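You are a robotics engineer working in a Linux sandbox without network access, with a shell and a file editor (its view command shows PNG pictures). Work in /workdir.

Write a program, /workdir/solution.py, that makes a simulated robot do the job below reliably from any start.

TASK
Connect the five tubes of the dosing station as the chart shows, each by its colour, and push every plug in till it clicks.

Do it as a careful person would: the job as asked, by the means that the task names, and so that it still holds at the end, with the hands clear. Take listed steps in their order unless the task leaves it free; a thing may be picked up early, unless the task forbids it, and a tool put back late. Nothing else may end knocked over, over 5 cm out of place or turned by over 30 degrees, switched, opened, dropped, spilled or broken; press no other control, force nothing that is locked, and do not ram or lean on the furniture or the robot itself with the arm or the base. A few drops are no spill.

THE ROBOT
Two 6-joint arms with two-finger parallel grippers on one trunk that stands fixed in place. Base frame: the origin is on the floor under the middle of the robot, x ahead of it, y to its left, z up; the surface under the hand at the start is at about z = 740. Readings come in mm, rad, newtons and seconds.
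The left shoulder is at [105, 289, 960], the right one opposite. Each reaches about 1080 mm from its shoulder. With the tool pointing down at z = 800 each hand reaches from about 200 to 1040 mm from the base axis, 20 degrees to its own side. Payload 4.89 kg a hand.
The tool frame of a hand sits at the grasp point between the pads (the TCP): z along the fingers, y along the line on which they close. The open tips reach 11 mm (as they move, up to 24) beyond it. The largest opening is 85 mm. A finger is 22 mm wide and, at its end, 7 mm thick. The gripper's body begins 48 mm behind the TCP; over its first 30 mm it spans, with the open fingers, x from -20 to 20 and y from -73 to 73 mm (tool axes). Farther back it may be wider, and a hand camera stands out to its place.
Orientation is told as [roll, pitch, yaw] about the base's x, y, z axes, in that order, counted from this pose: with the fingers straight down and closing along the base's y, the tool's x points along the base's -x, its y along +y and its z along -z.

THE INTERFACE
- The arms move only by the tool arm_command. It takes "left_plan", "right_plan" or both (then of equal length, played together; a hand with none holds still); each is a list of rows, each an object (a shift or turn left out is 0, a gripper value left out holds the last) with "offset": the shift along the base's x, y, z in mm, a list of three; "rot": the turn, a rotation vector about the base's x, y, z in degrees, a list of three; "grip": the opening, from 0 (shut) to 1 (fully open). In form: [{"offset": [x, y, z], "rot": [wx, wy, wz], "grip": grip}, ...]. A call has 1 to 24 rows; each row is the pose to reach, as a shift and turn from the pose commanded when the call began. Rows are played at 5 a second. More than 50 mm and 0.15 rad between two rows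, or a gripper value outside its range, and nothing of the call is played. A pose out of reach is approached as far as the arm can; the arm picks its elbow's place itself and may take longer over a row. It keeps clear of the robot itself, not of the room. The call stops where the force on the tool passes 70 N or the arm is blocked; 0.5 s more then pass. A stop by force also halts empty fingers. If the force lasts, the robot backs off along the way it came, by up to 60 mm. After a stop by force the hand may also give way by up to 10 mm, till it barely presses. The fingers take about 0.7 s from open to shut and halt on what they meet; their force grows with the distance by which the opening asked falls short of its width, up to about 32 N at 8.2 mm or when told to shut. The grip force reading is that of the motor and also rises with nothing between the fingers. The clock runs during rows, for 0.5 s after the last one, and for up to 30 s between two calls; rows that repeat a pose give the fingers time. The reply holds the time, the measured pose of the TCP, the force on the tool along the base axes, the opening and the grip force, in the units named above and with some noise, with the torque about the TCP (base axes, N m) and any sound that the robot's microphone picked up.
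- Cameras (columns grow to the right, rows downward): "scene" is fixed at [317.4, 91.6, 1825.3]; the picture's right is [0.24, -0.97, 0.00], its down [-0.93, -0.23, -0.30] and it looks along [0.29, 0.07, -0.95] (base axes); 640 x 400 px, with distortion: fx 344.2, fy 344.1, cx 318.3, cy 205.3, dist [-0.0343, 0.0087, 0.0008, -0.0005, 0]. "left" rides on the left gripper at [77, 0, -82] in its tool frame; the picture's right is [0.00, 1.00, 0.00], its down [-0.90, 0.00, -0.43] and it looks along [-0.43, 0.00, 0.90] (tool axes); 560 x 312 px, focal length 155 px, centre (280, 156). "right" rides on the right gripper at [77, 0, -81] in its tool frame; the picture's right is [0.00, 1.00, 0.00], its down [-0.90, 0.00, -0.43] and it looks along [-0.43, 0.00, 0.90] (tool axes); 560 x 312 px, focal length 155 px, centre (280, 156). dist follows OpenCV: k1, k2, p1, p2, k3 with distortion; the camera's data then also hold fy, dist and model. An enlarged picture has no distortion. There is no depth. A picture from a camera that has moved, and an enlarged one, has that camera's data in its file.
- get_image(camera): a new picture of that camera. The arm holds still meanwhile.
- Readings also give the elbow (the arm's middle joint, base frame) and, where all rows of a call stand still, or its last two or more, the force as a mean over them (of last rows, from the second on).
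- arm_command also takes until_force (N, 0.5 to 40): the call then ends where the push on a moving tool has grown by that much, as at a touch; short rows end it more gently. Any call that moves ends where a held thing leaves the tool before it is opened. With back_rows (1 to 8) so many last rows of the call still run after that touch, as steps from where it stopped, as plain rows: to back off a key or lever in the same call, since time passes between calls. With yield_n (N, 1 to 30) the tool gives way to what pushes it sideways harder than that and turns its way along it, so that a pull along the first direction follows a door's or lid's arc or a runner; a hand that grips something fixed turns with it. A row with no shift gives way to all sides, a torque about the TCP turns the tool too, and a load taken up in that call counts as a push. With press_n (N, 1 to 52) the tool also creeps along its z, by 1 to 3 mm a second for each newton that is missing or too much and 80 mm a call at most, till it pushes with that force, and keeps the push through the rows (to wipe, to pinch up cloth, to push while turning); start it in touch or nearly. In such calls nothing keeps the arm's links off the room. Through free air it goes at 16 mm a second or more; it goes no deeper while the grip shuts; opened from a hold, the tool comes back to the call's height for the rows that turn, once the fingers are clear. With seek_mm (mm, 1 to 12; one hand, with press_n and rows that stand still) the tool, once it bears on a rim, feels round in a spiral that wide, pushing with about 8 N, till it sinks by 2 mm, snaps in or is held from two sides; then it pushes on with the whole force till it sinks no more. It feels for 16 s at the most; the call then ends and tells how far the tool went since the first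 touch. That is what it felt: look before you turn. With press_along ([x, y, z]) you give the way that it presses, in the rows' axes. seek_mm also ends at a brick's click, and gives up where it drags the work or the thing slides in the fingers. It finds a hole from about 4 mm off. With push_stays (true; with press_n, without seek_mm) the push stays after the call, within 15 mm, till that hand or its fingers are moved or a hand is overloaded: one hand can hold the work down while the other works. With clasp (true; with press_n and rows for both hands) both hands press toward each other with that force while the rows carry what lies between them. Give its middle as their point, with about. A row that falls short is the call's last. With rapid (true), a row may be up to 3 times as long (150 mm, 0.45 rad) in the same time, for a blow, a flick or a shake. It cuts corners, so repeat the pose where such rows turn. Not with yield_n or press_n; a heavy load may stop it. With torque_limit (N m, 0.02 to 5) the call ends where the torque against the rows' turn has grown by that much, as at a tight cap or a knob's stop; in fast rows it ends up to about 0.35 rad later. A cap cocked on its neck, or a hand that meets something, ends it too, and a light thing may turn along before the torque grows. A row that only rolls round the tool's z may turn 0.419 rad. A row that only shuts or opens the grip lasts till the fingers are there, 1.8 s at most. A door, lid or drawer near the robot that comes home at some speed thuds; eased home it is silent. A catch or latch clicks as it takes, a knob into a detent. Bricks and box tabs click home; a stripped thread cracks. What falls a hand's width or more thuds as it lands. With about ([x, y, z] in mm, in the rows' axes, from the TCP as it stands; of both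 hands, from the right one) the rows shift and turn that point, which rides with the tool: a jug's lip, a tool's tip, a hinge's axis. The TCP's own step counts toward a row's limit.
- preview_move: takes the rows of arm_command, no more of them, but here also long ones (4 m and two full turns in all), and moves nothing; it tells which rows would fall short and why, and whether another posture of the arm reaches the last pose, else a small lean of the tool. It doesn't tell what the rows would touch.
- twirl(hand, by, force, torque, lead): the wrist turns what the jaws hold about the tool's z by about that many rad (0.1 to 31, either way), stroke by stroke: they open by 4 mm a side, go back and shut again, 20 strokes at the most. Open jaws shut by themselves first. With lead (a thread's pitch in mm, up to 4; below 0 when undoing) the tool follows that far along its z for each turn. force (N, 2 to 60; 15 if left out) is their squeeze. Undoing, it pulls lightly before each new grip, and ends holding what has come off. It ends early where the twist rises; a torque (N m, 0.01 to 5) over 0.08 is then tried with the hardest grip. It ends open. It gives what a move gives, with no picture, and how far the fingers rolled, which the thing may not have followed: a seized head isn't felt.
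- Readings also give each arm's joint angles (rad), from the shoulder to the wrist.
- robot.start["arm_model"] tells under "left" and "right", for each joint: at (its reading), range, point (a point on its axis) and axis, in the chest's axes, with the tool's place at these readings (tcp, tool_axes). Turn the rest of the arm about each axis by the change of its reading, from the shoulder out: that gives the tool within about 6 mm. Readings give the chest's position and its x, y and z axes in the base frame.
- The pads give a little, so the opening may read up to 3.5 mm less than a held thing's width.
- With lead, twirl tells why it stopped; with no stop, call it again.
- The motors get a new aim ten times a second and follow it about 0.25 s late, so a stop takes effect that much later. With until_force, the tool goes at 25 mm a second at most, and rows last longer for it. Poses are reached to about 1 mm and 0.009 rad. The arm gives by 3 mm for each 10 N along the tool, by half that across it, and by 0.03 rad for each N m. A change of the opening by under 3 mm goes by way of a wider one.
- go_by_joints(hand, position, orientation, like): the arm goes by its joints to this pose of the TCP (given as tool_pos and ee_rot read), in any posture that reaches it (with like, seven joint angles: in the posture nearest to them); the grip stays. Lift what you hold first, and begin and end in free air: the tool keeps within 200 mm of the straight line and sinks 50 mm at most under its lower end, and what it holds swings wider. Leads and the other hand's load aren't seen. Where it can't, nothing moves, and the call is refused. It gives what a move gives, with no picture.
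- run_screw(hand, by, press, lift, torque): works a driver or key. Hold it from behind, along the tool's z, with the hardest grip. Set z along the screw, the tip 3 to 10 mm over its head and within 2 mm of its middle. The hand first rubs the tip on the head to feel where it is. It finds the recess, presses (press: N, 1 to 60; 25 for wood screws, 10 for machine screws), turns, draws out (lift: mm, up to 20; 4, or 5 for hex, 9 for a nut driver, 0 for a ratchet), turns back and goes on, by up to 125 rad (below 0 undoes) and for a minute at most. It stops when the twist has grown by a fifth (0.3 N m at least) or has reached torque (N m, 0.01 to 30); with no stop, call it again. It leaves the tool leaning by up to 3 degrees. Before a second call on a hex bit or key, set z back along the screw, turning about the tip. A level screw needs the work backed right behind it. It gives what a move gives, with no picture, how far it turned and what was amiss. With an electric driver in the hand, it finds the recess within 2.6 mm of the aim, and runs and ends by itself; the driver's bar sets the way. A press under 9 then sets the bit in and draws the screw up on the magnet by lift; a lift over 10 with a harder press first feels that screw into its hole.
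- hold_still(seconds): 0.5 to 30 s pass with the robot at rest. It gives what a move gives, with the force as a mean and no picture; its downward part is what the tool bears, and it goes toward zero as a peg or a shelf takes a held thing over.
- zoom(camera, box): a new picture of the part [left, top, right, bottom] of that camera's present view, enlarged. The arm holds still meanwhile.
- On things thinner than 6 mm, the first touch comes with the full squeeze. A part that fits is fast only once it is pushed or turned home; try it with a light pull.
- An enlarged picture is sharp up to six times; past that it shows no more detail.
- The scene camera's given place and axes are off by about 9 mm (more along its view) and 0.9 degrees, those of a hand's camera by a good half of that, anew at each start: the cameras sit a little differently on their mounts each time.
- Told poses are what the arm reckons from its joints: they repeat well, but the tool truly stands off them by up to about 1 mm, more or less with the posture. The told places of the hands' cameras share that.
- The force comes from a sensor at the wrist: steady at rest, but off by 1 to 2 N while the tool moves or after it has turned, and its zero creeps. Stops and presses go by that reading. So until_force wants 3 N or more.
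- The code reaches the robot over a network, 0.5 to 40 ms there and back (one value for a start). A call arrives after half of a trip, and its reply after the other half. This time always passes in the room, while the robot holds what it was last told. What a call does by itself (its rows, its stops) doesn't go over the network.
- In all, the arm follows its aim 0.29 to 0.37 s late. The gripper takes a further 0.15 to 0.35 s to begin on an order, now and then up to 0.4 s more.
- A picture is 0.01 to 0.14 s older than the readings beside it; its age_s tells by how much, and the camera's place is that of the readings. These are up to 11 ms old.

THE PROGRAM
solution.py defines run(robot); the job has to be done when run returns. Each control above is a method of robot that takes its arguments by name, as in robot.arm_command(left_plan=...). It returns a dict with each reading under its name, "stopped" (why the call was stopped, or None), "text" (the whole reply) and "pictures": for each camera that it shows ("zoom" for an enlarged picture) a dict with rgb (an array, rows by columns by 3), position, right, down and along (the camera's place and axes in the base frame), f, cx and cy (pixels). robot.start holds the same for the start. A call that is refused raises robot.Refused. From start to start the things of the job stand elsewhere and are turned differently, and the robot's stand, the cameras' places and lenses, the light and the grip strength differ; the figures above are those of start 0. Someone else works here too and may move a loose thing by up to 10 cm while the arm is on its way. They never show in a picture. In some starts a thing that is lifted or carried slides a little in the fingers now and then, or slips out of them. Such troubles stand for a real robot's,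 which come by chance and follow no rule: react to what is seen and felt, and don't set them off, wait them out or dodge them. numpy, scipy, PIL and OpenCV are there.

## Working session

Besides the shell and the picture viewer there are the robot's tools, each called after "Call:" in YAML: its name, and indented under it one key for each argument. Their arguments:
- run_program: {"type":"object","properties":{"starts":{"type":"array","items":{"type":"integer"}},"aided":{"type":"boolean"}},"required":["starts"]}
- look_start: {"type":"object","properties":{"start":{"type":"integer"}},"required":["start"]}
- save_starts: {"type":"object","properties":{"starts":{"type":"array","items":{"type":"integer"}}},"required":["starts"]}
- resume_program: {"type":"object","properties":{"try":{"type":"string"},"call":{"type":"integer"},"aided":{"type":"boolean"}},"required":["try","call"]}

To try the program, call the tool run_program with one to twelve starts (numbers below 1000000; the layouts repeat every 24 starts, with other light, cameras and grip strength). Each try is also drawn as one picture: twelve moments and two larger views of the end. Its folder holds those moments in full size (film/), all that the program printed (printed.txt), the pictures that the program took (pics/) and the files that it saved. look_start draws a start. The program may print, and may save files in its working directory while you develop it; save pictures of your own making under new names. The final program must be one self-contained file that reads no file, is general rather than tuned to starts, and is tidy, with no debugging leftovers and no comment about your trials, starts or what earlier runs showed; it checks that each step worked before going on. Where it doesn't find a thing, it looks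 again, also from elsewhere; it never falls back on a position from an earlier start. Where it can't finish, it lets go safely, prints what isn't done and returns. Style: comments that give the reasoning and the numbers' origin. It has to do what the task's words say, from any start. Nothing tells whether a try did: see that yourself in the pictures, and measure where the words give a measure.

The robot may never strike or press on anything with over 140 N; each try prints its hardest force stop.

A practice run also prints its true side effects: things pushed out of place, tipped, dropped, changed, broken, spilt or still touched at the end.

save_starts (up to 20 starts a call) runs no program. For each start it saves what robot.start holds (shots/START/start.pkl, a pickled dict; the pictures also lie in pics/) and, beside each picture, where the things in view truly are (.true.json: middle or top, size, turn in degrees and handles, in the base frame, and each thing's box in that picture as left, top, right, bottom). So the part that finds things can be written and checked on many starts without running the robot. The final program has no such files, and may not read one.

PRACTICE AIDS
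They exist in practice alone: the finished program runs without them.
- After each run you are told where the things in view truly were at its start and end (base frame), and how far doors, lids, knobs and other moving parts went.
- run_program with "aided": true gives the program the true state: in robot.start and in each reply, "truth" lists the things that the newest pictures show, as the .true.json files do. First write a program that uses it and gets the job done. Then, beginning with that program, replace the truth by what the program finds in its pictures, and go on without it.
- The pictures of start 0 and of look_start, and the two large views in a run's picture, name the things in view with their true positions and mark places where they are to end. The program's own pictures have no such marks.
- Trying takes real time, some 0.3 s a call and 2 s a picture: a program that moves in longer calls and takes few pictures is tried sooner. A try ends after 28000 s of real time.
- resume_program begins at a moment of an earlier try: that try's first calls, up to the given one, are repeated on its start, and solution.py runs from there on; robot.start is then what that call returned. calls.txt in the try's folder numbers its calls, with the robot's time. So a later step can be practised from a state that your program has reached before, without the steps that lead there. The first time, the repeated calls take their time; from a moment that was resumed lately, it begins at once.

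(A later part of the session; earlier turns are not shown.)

```bash
cd /workdir && sed -n 420,860p solution.py
```

```text
@dataclass(eq=False)
class Plug:
    colour: int
    middle: np.ndarray
    yaw: float
    pitch: float = 0.0
    roll: float = 0.0
    score: float = 0.0
    socket: str = None      # set for a plug that is seated

    @property
    def axis(self):
        return heading(self.yaw, self.pitch)

    @property
    def axes(self):
        return Rotation.from_euler('ZYX', [self.yaw, -self.pitch, self.roll], degrees=True).as_matrix()

    def at(self, along):
        return self.middle + self.axis * along

    def moved(self, turn, shift):
        yaw, dip, roll = Rotation.from_matrix(turn @ self.axes).as_euler('ZYX', degrees=True)
        return replace(self, middle=turn @ self.middle + shift, yaw=yaw, pitch=-dip, roll=roll)


@dataclass(eq=False)
class Tube:
    """A tube's middle line in steps of TRACE_STEP from its first plug; the last may be unseen."""
    colour: int
    path: np.ndarray
    plugs: list
    cost: float
    cover: float = 0.0      # about how many other tubes lie across it
    lead: float = np.inf    # how much less it costs than giving its first plug another partner

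    @property
    def anchor(self):
        """The last plug, if it is seated."""
        return self.plugs[1] if self.plugs[1] and self.plugs[1].socket else None

    @property
    def is_sure(self):
        """Whether a seated plug's partner is beyond doubt: straying from a tube for 20 mm costs a line 8."""
        return not self.anchor or self.lead >= 8

    def reversed(self):
        return replace(self, path=self.path[::-1], plugs=self.plugs[::-1])

    def spheres(self):
        """Rows of middle and radius that fill the tube and its plugs."""
        parts = ((-21, 5), (-9, BODY_R), (0, BODY_R), (9, BODY_R), (21, 3.5), (27, 3.5))
        return np.array([[*point, TUBE_R] for point in self.path]
                        + [[*plug.at(along), r] for plug in self.plugs if plug for along, r in parts])


class TableMap:
    """The table from above at 1 mm a cell, from pictures taken at one place."""

    def __init__(self, views, station):
        self.eye = views[0]
        self.seated = [station.seated_plug(socket) for socket in station.seated]
        self.origin = np.array([station.front - 20, station.right - 10, PLUG_Z])
        rows, columns = int(station.face - station.front + 80), int(station.left - station.right + 20)
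        points = grid(self.origin, [1, 0, 0], [0, 1, 0], rows, columns)
        self.bare = station.on_table(self.eye.at_height(points, TABLE_Z), 3).astype(np.uint8)
        for corners in station.box_corners():
            hull = cv2.convexHull(np.round(self.cell(corners)[:, ::-1]).astype(np.int32))
            cv2.fillConvexPoly(self.bare, hull, 0)
        total, weights = np.zeros((rows, columns, 3), np.float32), np.zeros((rows, columns), np.float32)
        for view in views:
            seen = view.sees(points, 1) & view.before_fingers(points)
            weight = cv2.distanceTransform(np.pad(seen, 1).astype(np.uint8), cv2.DIST_L2, 3)[1:-1, 1:-1] ** 2
            total += (view.sample(points) + 8) * weight[..., None]
            weights += weight
        self.known = (self.bare > 0) & (weights > 0)
        self.relative = total / np.maximum(weights, 1e-6)[..., None]
        self.relative /= np.median(self.relative[self.known], 0)
        self.relative[~self.known] = 1
        self.relative /= self.shading()[..., None]
        self.shares = colour_shares(self.relative) * self.known[..., None]
        self.filled = cv2.GaussianBlur(self.shares.max(2), (0, 0), 0.8) > 0.5

    def shading(self):
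        """The table's own brightness from place to place; tubes are too thin to change a median."""
        small = self.relative[::4, ::4, 1].copy()
        nearest = ndimage.distance_transform_edt(~self.known[::4, ::4], return_distances=False, return_indices=True)
        small = cv2.GaussianBlur(ndimage.median_filter(small[tuple(nearest)], 25, mode='reflect'), (0, 0), 3)
        return cv2.resize(np.clip(small, 0.75, 1.4), self.known.shape[::-1])

    def cell(self, points):
        return (self.eye.at_height(points, PLUG_Z) - self.origin)[..., :2]

    def read(self, layer, points, outside=0):
        cells = np.moveaxis(self.cell(points), -1, 0)
        return ndimage.map_coordinates(np.asarray(layer, np.float32), cells, order=1, cval=outside)

    def find_plugs(self, colour):
        """Loose plugs of a colour: a filled oblong with a tube at one end and none at the other."""
        own = self.shares[..., colour]
        # Where another colour lies on top, this one may well be beneath.
        maybe = np.maximum(own, 0.75 * np.delete(self.shares, colour, 2).max(2))
        along, across = np.mgrid[-36:37, -16:17].reshape(2, -1)
        side = np.abs(across)
        parts = {'body': (np.abs(along) <= 13) & (side <= 7),
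                 'boot': (along <= -17) & (side <= np.where(along < -26, 1, 3)),
                 'front': (along >= 20) & (along <= 28) & (side <= 8),
                 'shoulders': (along <= -21) & (along >= -28) & (side >= 7) & (side <= 9),
                 'left': (np.abs(along) <= 14) & (across >= 13),
                 'right': (np.abs(along) <= 14) & (across <= -13)}

        def rate(poses):
            cos, sin = np.cos(np.radians(poses[:, 2:])), np.sin(np.radians(poses[:, 2:]))
            rows, columns = poses[:, :1] + along * cos - across * sin, poses[:, 1:2] + along * sin + across * cos
            is_own, may_be = (cv2.remap(layer, columns.astype(np.float32), rows.astype(np.float32), cv2.INTER_LINEAR)
                              for layer in (own, maybe))
            mean = {name: is_own[:, part].mean(1) for name, part in parts.items()}
            body = 0.7 * may_be[:, parts['body']].mean(1) + 0.3 * mean['body']
            return (2 * body - 1 + 0.4 * (may_be[:, parts['boot']].mean(1) - 1) - 0.7 * mean['front']
                    - 0.3 * mean['shoulders'] - 0.2 * (mean['left'] + mean['right']))

        found = []
        coarse = np.array(list(itertools.product(range(-9, 10, 3), range(-9, 10, 3), range(0, 360, 15))), float)
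        fine = np.array(list(itertools.product((-1, 0, 1), (-1, 0, 1), (-3, 0, 3))), float)
        # Blurred like this, a plug comes to 0.9 and a single tube to 0.45.
        for cell in peaks(cv2.GaussianBlur(own, (0, 0), 5), 13, 0.52, 24):
            poses = coarse + [*cell, 0]
            for scale in (1.5, 1.5, 1, 1, 0.5, 0.5, 0):
                scores = rate(poses)
                poses = poses[np.argmax(scores)] + fine * scale
            found.append(Plug(colour, self.origin + [*poses[0, :2], 0], wrap(poses[0, 2]), score=scores.max()))
        plugs = []
        for plug in sorted(found, key=lambda p: -p.score):
            known = [p for p in plugs + self.seated if p.colour == colour]
            if plug.score > 0.35 and all(norm(self.cell(plug.middle) - self.cell(p.middle)) > (24 if p.socket else 15)
                                         for p in known):
                plugs.append(plug)
        return plugs

    def ridge(self, colour, known_tubes):
        """1 on the middle line of a new tube of this colour, less where one may be hidden."""
        own, other = (cv2.GaussianBlur(layer, (0, 0), 1.8)
                      for layer in (self.shares[..., colour], np.delete(self.shares, colour, 2).max(2)))
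        ridge = np.where(self.known, np.clip(own / 0.9 + 0.6 * other, 0, 1), 0.3)
        return np.where(self.drawn(known_tubes, 0), np.minimum(ridge, 0.5), ridge).astype(np.float32)

    def drawn(self, tubes, margin):
        """The cells that these tubes cover."""
        cells = np.zeros(self.known.shape, np.uint8)
        for tube in tubes:
            lines = [(tube.path, TUBE_R)]
            for plug in filter(None, tube.plugs):
                lines += [([plug.at(-BOOT_END), plug.at(NOZZLE_END)], 4), ([plug.at(-10), plug.at(10)], BODY_R)]
            for points, r in lines:
                line = np.round(self.cell(points)[:, ::-1]).astype(np.int32)
                cv2.polylines(cells, [line], False, 1, round(2 * (r + margin)))
        return cells > 0

    def trace(self, start, ends, ridge):
        """Follows the tube from a plug by a beam search over smooth lines.

        Gives the best Tube to each of the other plugs that a line reaches, by its index, and under
        None the best one that ends unseen.
        """
        turns = np.radians([-16, -9, -4, 0, 4, 9, 16])
        offsets = np.array(list(itertools.product((-2, 0, 2), np.radians([-10, 0, 10]))))
        place = start.at(-BOOT_END) + offsets[:, :1] * heading(start.yaw + 90)
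        course, cost = np.radians(start.yaw + 180) + offsets[:, 1], 0.1 * np.count_nonzero(offsets, 1)
        history, best = [(place, None)], {}
        is_loop = start.socket and start not in ends

        def offer(key, total, index):
            if key not in best or total < best[key][0]:
                best[key] = total, len(history) - 1, index

        for step in range(1, int((TUBE_LENGTH + 50) / TRACE_STEP)):
            length = step * TRACE_STEP
            parent = np.repeat(np.arange(len(cost)), len(turns))
            turn = np.tile(turns, len(cost))
            course = course[parent] + turn
            place = place[parent] + TRACE_STEP * np.stack([np.cos(course), np.sin(course), 0 * course], 1)
            # From a socket the tube sinks to the table over about 240 mm; a finished one stays in the air.
            sunk = ramp(min(length, TUBE_LENGTH - length) if is_loop else length, 0, 240 if start.socket else 40)
            place[:, 2] = start.middle[2] + (TABLE_Z + TUBE_R + 1 - start.middle[2]) * sunk ** 2 * (3 - 2 * sunk)
            cost = cost[parent] + 2 * (1 - self.read(ridge, place, 0.3)) + 0.5 * (turn / turns[-1]) ** 2
            order = np.argsort(cost)
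            order = order[cost[order] < cost[order[0]] + 30]
            bins = (np.round(place[order, 0] / 2.5) * 1e7 + np.round(place[order, 1] / 2.5) * 1e3
                    + np.round(course[order] % (2 * np.pi) / 0.12))
            keep = order[np.sort(np.unique(bins, return_index=True)[1])[:3000]]
            place, course, cost = place[keep], course[keep], cost[keep]
            history.append((place, parent[keep]))
            # The tubes' known length tells the right pairing where two of a colour cross.
            misfit = ((length - TUBE_LENGTH) / 12) ** 2
            for key, end in enumerate(ends):
                gap = np.linalg.norm((place - end.at(-BOOT_END))[:, :2], axis=1)
                near = np.flatnonzero((gap < 6) & (np.cos(course - np.radians(end.yaw)) > 0.75))
                if end is not start and (is_loop or not end.socket) and len(near):
                    total = cost[near] + 0.2 * gap[near] + misfit
                    offer(key, total.min(), near[np.argmin(total)])
            if length <= TUBE_LENGTH:
                # A line may end early where it leaves what is seen, as over the table's edge.
                rest = (TUBE_LENGTH - length) / TRACE_STEP
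                unseen = (self.read(self.known, place) < 0.5) & (length > 60)
                total = cost + rest * np.where(unseen, 0.4, 1.2)
                offer(None, total.min(), np.argmin(total))
        tubes = {}
        for key, (total, step, index) in best.items():
            path = []
            for places, parents in history[step::-1]:
                path.append(places[index])
                index = None if parents is None else parents[index]
            tubes[key] = Tube(start.colour, np.array(path[::-1]), [start, None if key is None else ends[key]], total)
        return tubes

    def find_tubes(self, colour, count, seated, loops):
        """The likeliest set of so many tubes of a colour; seated are the plugs of half-done ones."""
        ends = seated + self.find_plugs(colour)[:2 * count + 2]
        ridge = self.ridge(colour, loops)
        options = []
        for first, start in enumerate(ends):
            for last, tube in self.trace(start, ends, ridge).items():
                doubt = sum(30 if plug is None else 25 * (1 - plug.score) for plug in tube.plugs)
                options.append((tube.cost + doubt, {first, last} - {None}, tube))
        sets = []
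        for number in range(count + 1):
            for chosen in itertools.combinations(options, number):
                used = [index for _, indices, _ in chosen for index in indices]
                if len(used) == len(set(used)) and set(range(len(seated))) <= set(used):
                    # Two lines along one tube would explain it twice.
                    twice = sum(share_of_path(a[2], b[2]) for a, b in itertools.combinations(chosen, 2))
                    total = sum(option[0] for option in chosen) + 90 * (count - number) + 80 * twice
                    sets.append((total, [option[2] for option in chosen]))
        least, best = min(sets, key=lambda pair: pair[0])
        for tube in best:
            tube.lead = min((total - least for total, tubes in sets
                             if all(set(other.plugs) != set(tube.plugs) for other in tubes)), default=np.inf)
        # A line without an end is apt to stray onto another tube, so it is traced again with those known.
        whole = [tube for tube in best if tube.plugs[1]]
        ridge = self.ridge(colour, loops + whole)
        return whole + [self.trace(tube.plugs[0], tube.plugs[:1], ridge)[None] for tube in best if not tube.plugs[1]]

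    def count_cover(self, tubes):
        """Notes for each tube how many others lie on it; for equal colours that can't be seen."""
        for tube in tubes:
            line = np.vstack([[plug.at(u) for u in (-20, -10, 0, 10)] for plug in tube.plugs if plug] + [tube.path])
            for colour in COLOURS:
                if colour != tube.colour:
                    hidden = self.read(self.shares[..., colour] - self.shares[..., tube.colour], line)
                    tube.cover += float(hidden.max() > 0.6)
            tube.cover += sum(0.5 for other in tubes if other is not tube and other.colour == tube.colour
                              and gaps_between(tube.path, other.path).min() < 4.5)


def gaps_between(points, others):
    """Each point's distance in plan from the nearest of the others."""
    return np.linalg.norm(points[:, None, :2] - others[None, :, :2], axis=2).min(1)


def share_of_path(tube, other):
    return max(np.mean(gaps_between(a.path, b.path) < 3) for a, b in ((tube, other), (other, tube)))


class Survey:
    """The tubes that are still to connect, the finished loops, and all that is in the fingers' way."""

    def __init__(self, views, station):
        self.table = table = TableMap(views, station)
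        self.tubes, self.loops = [], []
        for colour in COLOURS:
            loops = []
            for link in station.links(colour, 2):
                first, last = map(station.seated_plug, link)
                traced = table.trace(first, [last], table.ridge(colour, loops))
                loops += [traced[0]] if 0 in traced else []
            anchors = [station.seated_plug(socket) for link in station.links(colour, 1)
                       for socket in station.seated.intersection(link)]
            count = len(anchors) + len(station.links(colour, 0))
            self.tubes += table.find_tubes(colour, count, anchors, loops) if count else []
            self.loops += loops
        table.count_cover(self.tubes)
        unexplained = ndimage.binary_opening(table.filled & ~table.drawn(self.tubes + self.loops, 3), np.ones((3, 3)))
        cells = 3 * np.argwhere(unexplained[::3, ::3])
        self.clutter = np.column_stack([table.origin[:2] + cells, np.tile([PLUG_Z, 1.5], (len(cells), 1))])

    def others(self, tube):
        """All tubes but this one, whichever of its ends comes first."""
        return [other for other in self.tubes + self.loops if set(other.plugs) != set(tube.plugs)]

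    def obstacles(self, tube):
        """Spheres that fill everything but this tube."""
        return np.vstack([self.clutter] + [other.spheres() for other in self.others(tube)])

    def hanging(self, tube):
        """Points on the other tubes that come from a socket."""
        return np.vstack([np.empty((0, 3))] + [other.path for other in self.others(tube) if other.plugs[0].socket])

    def doubtful(self):
        """The sockets that should hold a plug, but from which no tube is seen to come."""
        table = self.table
        return [plug.socket for plug in table.seated
                if table.read(table.ridge(plug.colour, []), [plug.at(-u) for u in range(20, 45, 3)]).mean() < 0.4]


def plug_outline(plug, view):
    """Marks on the visible edges of a plug's body, in the plug's axes.

    Gives each mark's place, its edge's direction, whether that borders on the background, and the
    part it is on: -1 for the rear, 0 for the sides, 1 for the front.
    """
    eye = plug.axes.T @ (view.place - plug.middle)
    corners = np.radians(np.arange(7) * 60.0)
    ring = BODY_R * np.stack([np.zeros(7), np.cos(corners), np.sin(corners)], 1)
    normals = unit(ring[:-1] + ring[1:])
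    faces = normals @ eye > BODY_R * 0.866 + 0.06 * np.linalg.norm(eye)
    marks = []
    for k in range(6):
        if faces[k] or faces[k - 1]:
            marks += [(ring[k] + [u, 0, 0], [1.0, 0, 0], faces[k] != faces[k - 1], 0) for u in (-11, -5.5, 0, 5.5, 11)]
        for end in (-1, 1):
            cap = end * eye[0] > BODY_HALF + 0.06 * np.linalg.norm(eye)
            if faces[k] or cap:
                edge = ring[k + 1] - ring[k]
                marks += [(ring[k] + edge * part + [end * BODY_HALF, 0, 0], edge / BODY_R, faces[k] != cap, end)
                          for part in (0.2, 0.5, 0.8)]
    points, directions, outer, parts = (np.array(column) for column in zip(*marks))
    # The boot hides some of the outline or lies right behind it.
    boot = np.array([[-u, 0, 0] for u in np.arange(BODY_HALF, BOOT_END + 12, 2)])
    off_ray = np.linalg.norm(np.cross(boot[None] - eye, unit(points - eye)[:, None]), axis=2)
    keep = ~outer | (off_ray > np.linspace(7.2, 4.2, len(boot))).all(1)
    return points[keep], directions[keep], outer[keep], parts[keep]


def fit_plug(prior, sigmas, changes, reaches, views, station):
    """Fits the body's edges to the pictures, from several starts; the best fit is returned.

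    sigmas tell how far the prior may be off: along, to the left, up, in yaw, pitch and roll.
    changes hold, by these six places, the values to start from. Each round seeks edges within its
    reach: beyond 2 mm the colour's outline, else any sharp edge. The score is the share of the
    edges that were found where they should be.
    """
    layers = []
    for view in views:
        relative = view.relative(station)
        layers.append((colour_shares(relative)[..., prior.colour].copy(), np.sqrt(relative)))
    sigmas, frame = np.array(sigmas, float), prior.axes

    def placed(x):
        turn = Rotation.from_euler('ZYX', [x[3], -x[4], x[5]], degrees=True).as_matrix()
        return prior.middle + frame @ x[:3], frame @ turn

    def edges_near(plug, view, share, colours, reach):
        local, directions, outer, parts = plug_outline(plug, view)
        points, directions = plug.middle + local @ plug.axes.T, directions @ plug.axes.T
        normals = unit(np.cross(directions, points - view.place))
        normals *= np.sign(np.sum(normals * (points - plug.middle), 1))[:, None]
        steps, pitch = np.linspace(-reach - 1.5, reach + 1.5, 41, retstep=True)
        lines = [points[:, None] + directions[:, None] * shift + normals[:, None] * steps[:, None]
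                 for shift in (-1, 0, 1)]
        if reach > 2:
            values = -np.mean([view.sample(line, share) for line in lines], 0)
            slope = ndimage.gaussian_filter1d(values, 0.6 / pitch, axis=1, order=1, mode='nearest') * outer[:, None]
        else:
            values = np.mean([view.sample(line, colours) for line in lines], 0)
            slope = ndimage.gaussian_filter1d(values, 0.3 / pitch, axis=1, order=1, mode='nearest')
            slope = 2 * np.linalg.norm(slope, axis=2)
        # An edge is a peak of the slope; a shadow's soft border is steep all along.
        slope = (slope - np.median(slope, 1, keepdims=True)) / pitch
        is_peak = slope == ndimage.maximum_filter1d(slope, 3, axis=1)
        chosen = np.argmax(np.clip(slope, 0, 0.8) * is_peak * np.exp(-0.5 * (steps / reach) ** 2), 1)
        index, height = peak_index(np.where(np.abs(np.arange(41) - chosen[:, None]) <= 1, slope, -9))
        strength = ramp(height, 0.04, 0.3) * view.sees(points, 3) * (np.abs(index - 20) < 18)
        return local, normals, points + normals * (steps[0] + index * pitch)[:, None], strength, parts

    def misses(x, local, normals, seen):
        middle, axes = placed(x)
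        return np.sum((middle + local @ axes.T - seen) * normals, 1)

    best = None
    for x in np.array(list(itertools.product(*(changes.get(k, [0]) for k in range(6)))), float):
        for reach in reaches:
            plug = Plug(prior.colour, x[:3], *x[3:]).moved(frame, prior.middle)
            found = [edges_near(plug, view, *layer, reach) for view, layer in zip(views, layers)]
            *marks, strength, parts = map(np.concatenate, zip(*found))
            miss = misses(x, *marks)
            slopes = np.stack([misses(x + 0.1 * e, *marks) - miss for e in np.eye(6)], 1) / 0.1
            step = np.zeros(6)
            for scale in (1.0, 0.5, 0.25):
                # Neighbouring marks err together, so each counts as if it were good to 0.5 mm.
                weight = strength / (1 + ((miss + slopes @ step) / (scale * reach)) ** 2) / 0.5 ** 2
                step = np.linalg.solve(slopes.T * weight @ slopes + np.diag(sigmas ** -2),
                                       -slopes.T * weight @ miss - x * sigmas ** -2)
            x = x + step
        plug = Plug(prior.colour, x[:3], *x[3:]).moved(frame, prior.middle)
        # The rear half is the part that the fingers don't shade.
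        top = plug.middle + grid([-14, -3, 0], [2, 0, 0], [0, 2, 0], 8, 4) @ frame.T + UP * 8
        filled = np.mean([view.sample(top, layer[0]).mean() for view, layer in zip(views, layers)])
        agreed = strength * (np.abs(misses(x, *marks)) < 0.35)
        plug.score = float(np.mean([agreed[parts == part].mean() for part in set(parts)]) * min(1, filled / 0.5))
        merit = plug.score - 0.015 * np.sum((x / sigmas) ** 2)
        if best is None or merit > best[0]:
            best = merit, plug
    return best[1]


class Trouble(Exception):
    """A step didn't work; what was done so far stands."""


def hand_spheres(opening):
    """Middles and radii of spheres that fill the gripper, its camera and the wrist behind it.

    Finger tips and body are as given; links, camera housing and wrist were measured in pictures.
    """
    half = opening / 2
    one_side = [(5, half + 2, 18, 6), (-5, half + 2, 18, 6), (0, half + 9, -2, 11), (0, half + 15, -20, 14),
                (0, half / 2 + 34, -46, 16), (0, 53, -72, 18)]
    spheres = np.array(one_side + [(x, -y, z, r) for x, y, z, r in one_side] + [
        (0, 0, -100, 42), (0, 0, -140, 42), (0, 0, -190, 42), (0, 0, -WRIST_BACK, 58),
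        (-43, 0, -98, 18), (-43, 0, -116, 18), (77, 0, -95, 26)], float)
    return spheres[:, :3], spheres[:, 3]


class Hand:
    """One arm with its gripper and camera."""

    def __init__(self, robot, name):
        self.robot, self.name = robot, name
        self.side = 1 if name == 'left' else -1
        self.fix = np.zeros(6)
        self.held = None        # the plug between the fingers, in the tool's axes
        self.note(robot.start)

    def note(self, reply):
        self.tcp = np.array(reply[self.name + '_tool_pos'], float)
        turn = Rotation.from_euler('xyz', reply[self.name + '_ee_rot'])
        self.tool = turn.as_matrix() @ TOOL_DOWN
        yaw, roll, lean = turn.as_euler('ZXY', degrees=True)
        self.pose = self.unwound(np.array([*self.tcp, yaw, -lean, roll]))
        self.force = np.array(reply[self.name + '_ft_force'], float)
        self.opening = float(reply[self.name + '_opening'])
```

```bash
cd /workdir && sed -n 860,1280p solution.py
```

```text
        self.opening = float(reply[self.name + '_opening'])

    def hold(self, plug):
        """Notes a plug, given in the base frame, as riding with the tool."""
        self.held = plug.moved(self.tool.T, -self.tool.T @ self.tcp)

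    def plug(self):
        return self.held.moved(self.tool, self.tcp)

    def arm(self, poses):
        """The direction of the arm's plane, and the joint at the forearm's end with its cap."""
        along_tool = tool_axes(poses)[..., 2]
        wrist = poses[..., :3] - WRIST_BACK * along_tool
        x, y, _ = np.moveaxis(wrist - ARM_BASE * [1, self.side, 1], -1, 0)
        plane = np.arctan2(y, x) + self.side * np.arcsin(WRIST_ASIDE / np.maximum(np.hypot(x, y), WRIST_ASIDE))
        normal = np.stack([-np.sin(plane), np.cos(plane), 0 * plane], -1)
        joint = wrist - WRIST_LINK * unit(np.cross(along_tool, normal))
        return np.degrees(plane), joint + self.side * WRIST_ASIDE * normal, joint + self.side * 147 * normal

    def unwound(self, poses):
        """The same poses with their yaw counted the way that the wrist can turn."""
        poses = np.array(poses, float)
        plane = self.arm(poses)[0]
        poses[..., 3] = plane + wrap(poses[..., 3] - plane)
        return poses

    def reaches(self, poses):
        plane, joint, _ = self.arm(poses)
        return (norm(joint - ARM_BASE * [1, self.side, 1]) < ARM_REACH) & (np.abs(poses[..., 3] - plane) < WRIST_TURN)

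    def clearance(self, poses, opening, station, with_plug=False):
        """How far hand and wrist stay from the units and the wall; -100 where out of reach."""
        poses = np.atleast_2d(poses)
        middles, radii = hand_spheres(opening)
        if with_plug and self.held:
            middles, radii = np.vstack([middles, self.held.at(NOZZLE_END - 4)]), np.append(radii, 4)
        points = poses[:, None, :3] + np.einsum('nij,kj->nki', tool_axes(poses), middles)
        # The cap on the forearm's joint, 40 mm in radius, is what comes nearest to the wall.
        cap = self.arm(poses)[2]
        room = (station.distance(np.concatenate([points, cap[:, None]], 1)) - [*radii, 40]).min(1)
        return np.where(self.reaches(poses), room, -100)

    def command(self, rows, **options):
        try:
            reply = self.robot.arm_command(**{self.name + '_plan': rows}, **options)
        except self.robot.Refused as why:
            raise Trouble(f'a move was refused: {why}') from why
        self.note(reply)
        return reply

    def follow(self, poses, opening=None, step=45.0, **options):
        """Goes through the poses on straight lines. Gives why it stopped, or None."""
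        # A row may be 50 mm and 8.6 degrees long; the rest is for the arm's lag at a call's end.
        steps = ahead = in_steps([self.pose, *poses], step, 7.5)
        while len(ahead):
            if norm(ahead[0, :3] - self.tcp) > 50:
                return 'fell short'
            turns = Rotation.from_matrix(tool_axes(ahead[:24]) @ self.tool.T).as_rotvec(degrees=True)
            if 'until_force' in options:
                # The force reading drifts by up to 0.08 N a degree as the hand turns; each call starts afresh.
                turns = turns[:max(np.sum(np.maximum.accumulate(norm(turns)) < 40), 1)]
            rows = [{'offset': (pose[:3] - self.tcp).tolist(), 'rot': turn.tolist(),
                     **({} if opening is None else {'grip': opening / FULL_OPENING})}
                    for pose, turn in zip(ahead, turns)]
            stopped, ahead = self.command(rows, **options)['stopped'], ahead[len(rows):]
            if stopped:
                return stopped
        miss = np.abs(self.pose - steps[-1])
        return 'fell short' if miss[:3].max() > 8 or miss[3:].max() > 4 else None

    def push(self, way, step, **options):
        """Shifts the aim in rows of about step mm, whatever the arm has given under load."""
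        count = int(np.clip(np.ceil(np.linalg.norm(way) / step), 1, 24))
        return self.command([{'offset': (np.asarray(way) * (k + 1) / count).tolist()} for k in range(count)], **options)

    def grip(self, opening):
        self.command([{'grip': opening / FULL_OPENING}] * 2)

    def look(self, point, times):
        """A picture enlarged so many times about a point in space."""
        place, axes = camera_pose(self.tcp, self.tool, self.fix)
        x, y, depth = (point - place) @ axes
        half = CAMERA_SIZE / 2 / times
        middle = np.clip(CAMERA_SIZE / 2 + CAMERA_F * np.array([x, y]) / max(depth, 1), half, CAMERA_SIZE - half)
        return self.zoom([*(middle - half), *(middle + half)])

    def zoom(self, box):
        picture = self.robot.zoom(camera=self.name, box=[float(edge) for edge in box])['pictures']['zoom']
        return View(picture, self.tcp, self.fix)

    def route(self, goal, opening, station, lowest, fits=None):
        """Poses that lead to the goal clear of the units and the wall, crossing no lower than lowest.

        The hand rises, backs away as far as need be, turns on its way and comes down again. fits
        may tell how many mm a line of poses has to spare in some other respect.
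        """
        if not self.reaches(goal):
            raise Trouble(f'the {self.name} hand does not reach that far')
        ends = [self.pose, goal]
        needed = min(10.0, self.clearance(ends, opening, station, True).min() - 1)
        heights = [max(lowest - pose[2], 0) * UP for pose in ends]
        detours = [np.array(d, float) for d in itertools.product((0, -40, -100), (0, -50, -130), (0, 60, 200))]
        options = sorted(itertools.product(detours, repeat=2), key=lambda pair: np.linalg.norm(pair, axis=1).sum())
        best = None
        for pair in options:
            # At the top the hand stands right over the start and the goal, lest it sweep the table.
            over = [shifted(pose, height) for pose, height in zip(ends, heights)]
            poses = [over[0], shifted(over[0], pair[0]), shifted(over[1], pair[1]), over[1], goal]
            line = in_steps([self.pose, *poses], 15, 8)
            spare = self.clearance(line, opening, station, True).min() - needed
            if fits:
                spare = min(spare, fits(line))
            if best is None or spare > best[0]:
                best = spare, poses
            if spare >= 0:
                break
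        if best[0] + needed < min(needed, 0) - 3:
            raise Trouble(f'the {self.name} hand has no free way')
        poses = [self.pose, *best[1]]
        return [b for a, b in zip(poses, poses[1:]) if np.abs(b - a).max() > 0.01] or [goal]

    def travel(self, goal, station, opening=None):
        """Takes the empty hand to a pose; on the way its tips stay 60 mm over the seated plugs."""
        widest = max(self.opening, opening or 0)
        poses = self.route(self.unwound(goal), widest, station, SOCKET_Z + 70 + FINGER_TIP)
        if self.follow(poses, opening):
            raise Trouble(f'the {self.name} hand was stopped on its way')


GRIP_AT = -4.0          # so far behind the body's middle, the fingers end 7 mm before the unit's face
PLUG_OPENING = 25.0     # leaves 3 mm on each side of a plug
TUBE_OPENING = 16.0     # leaves 5 mm on each side of a tube
RELEASE_OPENING = 28.0
GUARD = 8.0             # N; dragging a tube takes under 2, and one that is caught must not pull at a unit
PLUG_WIDTHS = 13.5, 20.5  # the body is 16 mm across its flats and 18.6 across its corners
CARRY_Z = SOCKET_Z + 42  # a carried plug and the finger tips pass 20 mm over the seated plugs
SEATED_DEPTH = NOZZLE_END - BODY_HALF
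AIM_ABOVE = 0.6         # seen from above and behind, a held plug seems so much higher than it is
SEATING_ROLLS = np.array([0, 8, -8, 15, -15, 22, 30])


def grip_pose(point, yaw, tilt, roll, opening):
    """The pose with the point between the pads and the tips 7 mm below it, but 1 mm off the table."""
    pose = pose_with([0, 0, FINGER_TIP], point, yaw, tilt, roll)
    x, y, z = tool_axes(pose)[..., 2, :].T
    lowest_corner = FINGER_HALF * np.abs(x) + (opening / 2 + FINGER_THICK) * np.abs(y)
    return backed(pose, np.minimum(pose[..., 2] + FINGER_TIP * z - TABLE_Z - 1 - lowest_corner, 7) / z)


def let_go(hand, opening):
    """Opens and draws back till the tips are well above any plug."""
    hand.held = None
    hand.grip(opening)
    hand.follow([backed(hand.pose, 70)])


def set_down(hand, z, opening=RELEASE_OPENING):
    """Lowers what the fingers still hold till the TCP is at this height or it touches, and lets go.

    A bent tube may spring against a finger and come up with it. So the fingers shut once more in
    the air; the result tells whether they were empty.
    """
    if hand.opening > 2:
        with suppress(Trouble):
            hand.follow([shifted(hand.pose, (z - hand.tcp[2]) * UP)], step=5, until_force=6)
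    let_go(hand, opening)
    hand.grip(0)
    return hand.opening < 2


def shake_off(hand, pose, station):
    """Takes a tube that clings to the fingers back toward the pose where it lay at rest, and opens wider."""
    for share, opening in ((0.4, 45), (1, RELEASE_OPENING), (1, 55), (1, FULL_OPENING)):
        place = hand.pose + share * (pose - hand.pose)
        place[2] = pose[2]
        with suppress(Trouble):
            hand.follow([backed(place, 50)], step=25, until_force=GUARD)
        if set_down(hand, pose[2] + 4, opening if hand.clearance(place, opening, station)[0] > 0 else RELEASE_OPENING):
            return


def come_down(hand, pose, station):
    """Goes down to a pose above the table; a touch may mean that the nearest unit has been moved."""
    if hand.follow([pose], step=10, until_force=GUARD):
        min(station.units.values(), key=lambda part: norm(part.place - hand.tcp)).is_lost = True
        hand.follow([backed(hand.pose, 60)])
        raise Trouble('the hand met something on its way down')


def close_on(hand, pose, shut_to, widths, station):
    """Comes down to the pose and shuts the fingers; what they meet must be within the widths."""
    opening = hand.opening
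    come_down(hand, backed(pose, 22), station)
    hand.follow([pose], step=4, until_force=GUARD)
    is_down = norm(hand.tcp - pose[:3]) < 5
    if is_down:
        hand.grip(shut_to)
    if not is_down or not widths[0] < hand.opening < widths[1]:
        let_go(hand, opening)
        raise Trouble('the fingers met something else')


def pick_plug(hand, plug, pose, station):
    """Grips a plug from about the given pose, after two looks at it on the way down."""
    tilt, roll = pose[4:]
    hand.travel(backed(pose, 110), station, PLUG_OPENING)
    views = []
    # The first look finds the plug on the table; with the second, its height and lean are seen too.
    for times, sigmas, changes, above in ((5, [6, 6, 1, 12, 2, 5], {0: (0, -5, 5), 1: (0, -5, 5)}, 50),
                                          (4.5, [5, 5, 4, 10, 8, 15], {2: (0, 6), 5: (0, -20, 20)}, None)):
        views.append(hand.look(plug.middle, times))
        plug = fit_plug(plug, sigmas, changes, (4, 4, 2.5, 1.6, 1, 0.7, 0.7), views, station)
        yaw = pose[3] + wrap(plug.yaw - pose[3])
        pose = grip_pose(plug.at(GRIP_AT), yaw, np.clip(tilt + plug.pitch, 0, 28), roll, PLUG_OPENING)
        # A plug in plain view shows about 0.9 of its edges; a quarter may be found by chance.
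        if plug.score < 0.25 or hand.clearance(pose, PLUG_OPENING, station)[0] < -1:
            raise Trouble('the plug is not where it was')
        if above:
            come_down(hand, backed(pose, above), station)
    close_on(hand, pose, 0, PLUG_WIDTHS, station)
    hand.hold(plug)
    # The pads bring it into their middle plane.
    hand.held = replace(hand.held, middle=hand.held.middle * [1, 0, 1], yaw=180.0, roll=180.0, score=0.0)


def seating_pose(hand, socket, gap, station):
    """The pose that holds the plug in line with its socket, with a gap before its nozzle.

    The hand is rolled as far as it must be to have room from there till the plug is home.
    """
    hole, yaw = station.hole(socket) + AIM_ABOVE * UP, station.unit_of(socket).yaw
    x, _, z = hand.held.axis
    tilt = np.degrees(np.arctan2(z, -x))
    poses = [hand.unwound(pose_with(hand.held.at(NOZZLE_END), hole - way * heading(yaw), yaw, tilt, SEATING_ROLLS))
             for way in (gap, 35, -SEATED_DEPTH)]
    rooms = np.min([hand.clearance(pose, PLUG_OPENING, station) for pose in poses], 0)
    best = np.argmax(np.minimum(rooms, 12) - 0.05 * np.abs(SEATING_ROLLS))
    if rooms[best] < -1:
        raise Trouble('the plug lies too badly in the fingers')
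    return poses[0][best]


def look_at_held(hand, towards, station):
    """Measures how the plug lies in the fingers, where it may have slid or turned."""
    if not PLUG_WIDTHS[0] < hand.opening < PLUG_WIDTHS[1]:
        raise Trouble('the plug slipped out')
    view = hand.look((hand.plug().at(-BOOT_END) + towards) / 2, 3)
    reaches = (2, 1.4, 1, 0.7, 0.7)
    plug = fit_plug(hand.plug(), [1.5, 0.4, 1, 1, 3, 5], {}, reaches, [view], station)
    if not hand.held.score or plug.score < 0.75 * hand.held.score:
        # A narrow grip means that the pads lie on the flats, not on the corners.
        hand.held = replace(hand.held, middle=hand.held.middle * [1, 0, 1], yaw=180.0, roll=180.0)
        changes = {0: range(-12, 13, 3), 4: (0, -8, 8, -16, 16), 5: (0,) if hand.opening > 18.3 else (-25, 25)}
        plug = fit_plug(hand.plug(), [5, 0.4, 3, 1, 10, 25], changes, reaches, [view], station)
    if plug.score < 0.3:
        raise Trouble('the plug is not seen between the fingers')
    hand.hold(plug)
    return view


def carry(hand, goal, anchor, station):
    """Takes the held plug to a pose; anchor is the tube's other plug if that is seated."""
    def slack(poses):
        # A tube leaves a boot straight for about 25 mm; where the plug lay it may have been nearly taut.
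        ends = poses[:, :3] + tool_axes(poses) @ hand.held.at(-BOOT_END - 25)
        return TUBE_LENGTH - 42 - norm(ends - anchor.at(-BOOT_END - 25))[2:].max()

    height = CARRY_Z + hand.tcp[2] - hand.plug().middle[2]
    if hand.follow(hand.route(goal, hand.opening, station, height, slack if anchor else None), until_force=GUARD):
        raise Trouble('the tube caught on something or slipped out')


def put_back(hand, pose, anchor, station):
    """Lays the held plug down at the pose that picked it up or, failing that, where the hand is."""
    if hand.opening > PLUG_WIDTHS[0]:
        with suppress(Trouble):
            carry(hand, shifted(pose, 20 * UP), anchor, station)
    if not set_down(hand, pose[2] + 1):
        shake_off(hand, pose, station)


def line_up(hand, socket, station):
    """Looks at plug and hole together, twice, and brings the nozzle's end right before the hole."""
    part = station.unit_of(socket)
    for gap, across in ((16, 14), (4, 4)):
        hole = station.hole(socket)
        view = look_at_held(hand, hole, station)
        seen = [view.at_height(point, SOCKET_Z) for point in find_holes(view, hole, part.yaw, across, across / 2)]
        if seen:
            part.place = part.place + seen[0] - hole
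        elif gap > 10 and not part.is_rechecked:
            # Only from close by may the plug itself hide the hole.
            raise Trouble(f'the hole of {socket} is not where it was')
        if hand.follow([seating_pose(hand, socket, gap, station)], step=10, until_force=GUARD):
            raise Trouble('the plug met something before its socket')


def push_home(hand, socket, station):
    """Pushes till the latch clicks, which takes 10 to 13 N."""
    part = station.unit_of(socket)
    part.is_rechecked = False
    hole, axis, rest = station.hole(socket) + AIM_ABOVE * UP, heading(part.yaw), hand.force

    def depth():
        return (hand.plug().at(NOZZLE_END) - hole) @ axis

    def clicks(reply):
        return 'snap' in str(reply.get('heard'))

    aside = hole - hand.plug().at(NOZZLE_END) + axis * depth()
    clicked = clicks(hand.push(axis * (8 - depth()) + 0.6 * aside, 1, until_force=8))
    if depth() < 4.5 and not clicked:
        clicked = clicks(hand.command([{}] * 3, press_n=16, seek_mm=4, press_along=axis.tolist()))
    for _ in range(4):
        load = hand.force - rest
        if clicked or depth() < 4.5 or -load @ axis > 26:
            break
        # The arm gives 0.15 mm a newton sideways; going most of that along eases a plug that rubs.
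        way = axis * max(SEATED_DEPTH + 1.5 - depth(), 2) + 0.1 * (load - axis * (load @ axis))
        clicked = clicks(hand.push(way, 1, until_force=16))
    if not clicked:
        # Draws the plug out again; one that stays under a light pull has latched after all.
        hand.push(0.15 * (hand.force - rest), 2)
        hand.push(-axis * (depth() + 25), 2, until_force=7)
        if depth() < SEATED_DEPTH - 5:
            raise Trouble('the plug did not click')
    # What it went beyond its length, the unit has slid.
    part.place = part.place + axis * max(depth() - SEATED_DEPTH - 2, 0)
    station.seated.add(socket)
    hand.push(0.15 * (hand.force - rest), 2)


def draw_out(hand, obstacles, station):
    """Draws the nozzle from under any tube that it would hook on its way up."""
    plug = hand.plug()
    back = shifted(hand.pose, 8 * UP - 30 * heading(plug.yaw))
    if (gaps_between(obstacles, np.array([plug.at(BODY_HALF + 4), plug.at(NOZZLE_END)])).min(initial=99) < 16
            and hand.clearance(back, hand.opening, station)[0] > 3):
        hand.follow([back], step=10, until_force=GUARD)


def seat_plug(hand, tube, pose, socket, obstacles, station):
    """Takes a tube's first plug from the table into a socket; on any trouble it is laid down again."""
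    pick_plug(hand, tube.plugs[0], pose, station)
    picked_at = hand.pose
    try:
        draw_out(hand, obstacles, station)
        carry(hand, seating_pose(hand, socket, 35, station), tube.anchor, station)
        line_up(hand, socket, station)
        push_home(hand, socket, station)
    except Trouble:
        # The unit may have been moved, which would explain a touch as well as a miss.
        station.unit_of(socket).is_lost = True
        put_back(hand, picked_at, tube.anchor, station)
        raise
    let_go(hand, RELEASE_OPENING)


def shift_tube(hand, pinch, station):
    """Takes a light hold of a tube or its plug, moves it along the pinch's way and lays it down."""
    hand.travel(backed(pinch.pose, 70), station, pinch.opening)
    close_on(hand, pinch.pose, pinch.shut_to, (0, pinch.shut_to + 10), station)
    try:
        if hand.follow(pinch.way[:-1], step=25, until_force=GUARD):
            raise Trouble('the tube caught on something or slipped out')
    finally:
        if not set_down(hand, pinch.way[-1][2]):
            shake_off(hand, pinch.pose, station)


def locate_station(hand):
    """Looks for the pumps' rings from high above the table, from one place after the other."""
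    for x, y, tilt in ((450, 180, 25), (380, 180, 25), (450, 60, 25), (450, 260, 30), (520, 150, 15)):
        hand.follow([pose_with(CAMERA_PLACE, [x, y, 1250], 0, tilt)], opening=0)
        middle = find_pump_rings(hand.look(hand.tcp + hand.tool @ [-30, 0, 300], 2))
        if middle is not None:
            return Station(middle)
    raise Trouble('the station was not found')


def find_sockets(view, part, offsets):
    """Where a unit's holes at these offsets are, if it stands near its supposed place; else None."""
    # A loose unit may have been moved by up to 100 mm; within 10 mm of its face, a hole is found.
    for forward in (0, 20, -20, 40, -40, 60, 80, 100):
        middle = part.point(-forward, offsets.mean(), SOCKET_Z)
        # The nearest socket of another unit is 77 mm aside or more.
        seen = find_holes(view, middle, part.yaw, np.ptp(offsets) / 2 + 50, 9)
        # All holes are at one height, which tells how far off each is.
        holes = sorted((view.at_height(hole, SOCKET_Z) for hole in seen), key=lambda hole: -hole[1])
        rows = [row for row in map(np.array, itertools.combinations(holes, len(offsets)))
                if np.all(np.abs(norm(np.diff(row, axis=0)) + np.diff(offsets)) < 9)]
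        if rows:
            return min(rows, key=lambda row: norm(row.mean(0) - middle))
    return None


def views_of(hand, point, station):
    """Pictures of a point on the sockets' face from one side after the other, as a tube may hide it."""
    for eye, yaw, tilt in (((-200, 0, 110), 0, 30), ((-150, -50, 130), 20, 20), ((-150, 50, 130), -20, 20),
                           ((-240, 0, 90), 0, 40)):
        poses = pose_with(CAMERA_PLACE, point + eye, yaw, tilt, np.array([0, 10, 20, 30]))
        free = poses[hand.clearance(poses, FULL_OPENING, station) > 25]
        if len(free):
            hand.travel(free[0], station, FULL_OPENING)
            yield hand.look(point, 3.5)


def scan_unit(hand, part, station):
    """Finds a unit's place and turn by its free sockets."""
    offsets = station.free_sockets(part)
    for view in views_of(hand, part.place, station):
        holes = find_sockets(view, part, offsets)
        if holes is not None:
            if len(holes) > 1:
                part.yaw = angle_of(holes[0] - holes[-1]) - 90
            part.place = holes.mean(0) - offsets.mean() * heading(part.yaw + 90)
            if part.kind == 'can':
                part.yaw = can_yaw(part, [view])
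            return
    raise Trouble(f'the sockets of the {part.name} were not found')
```

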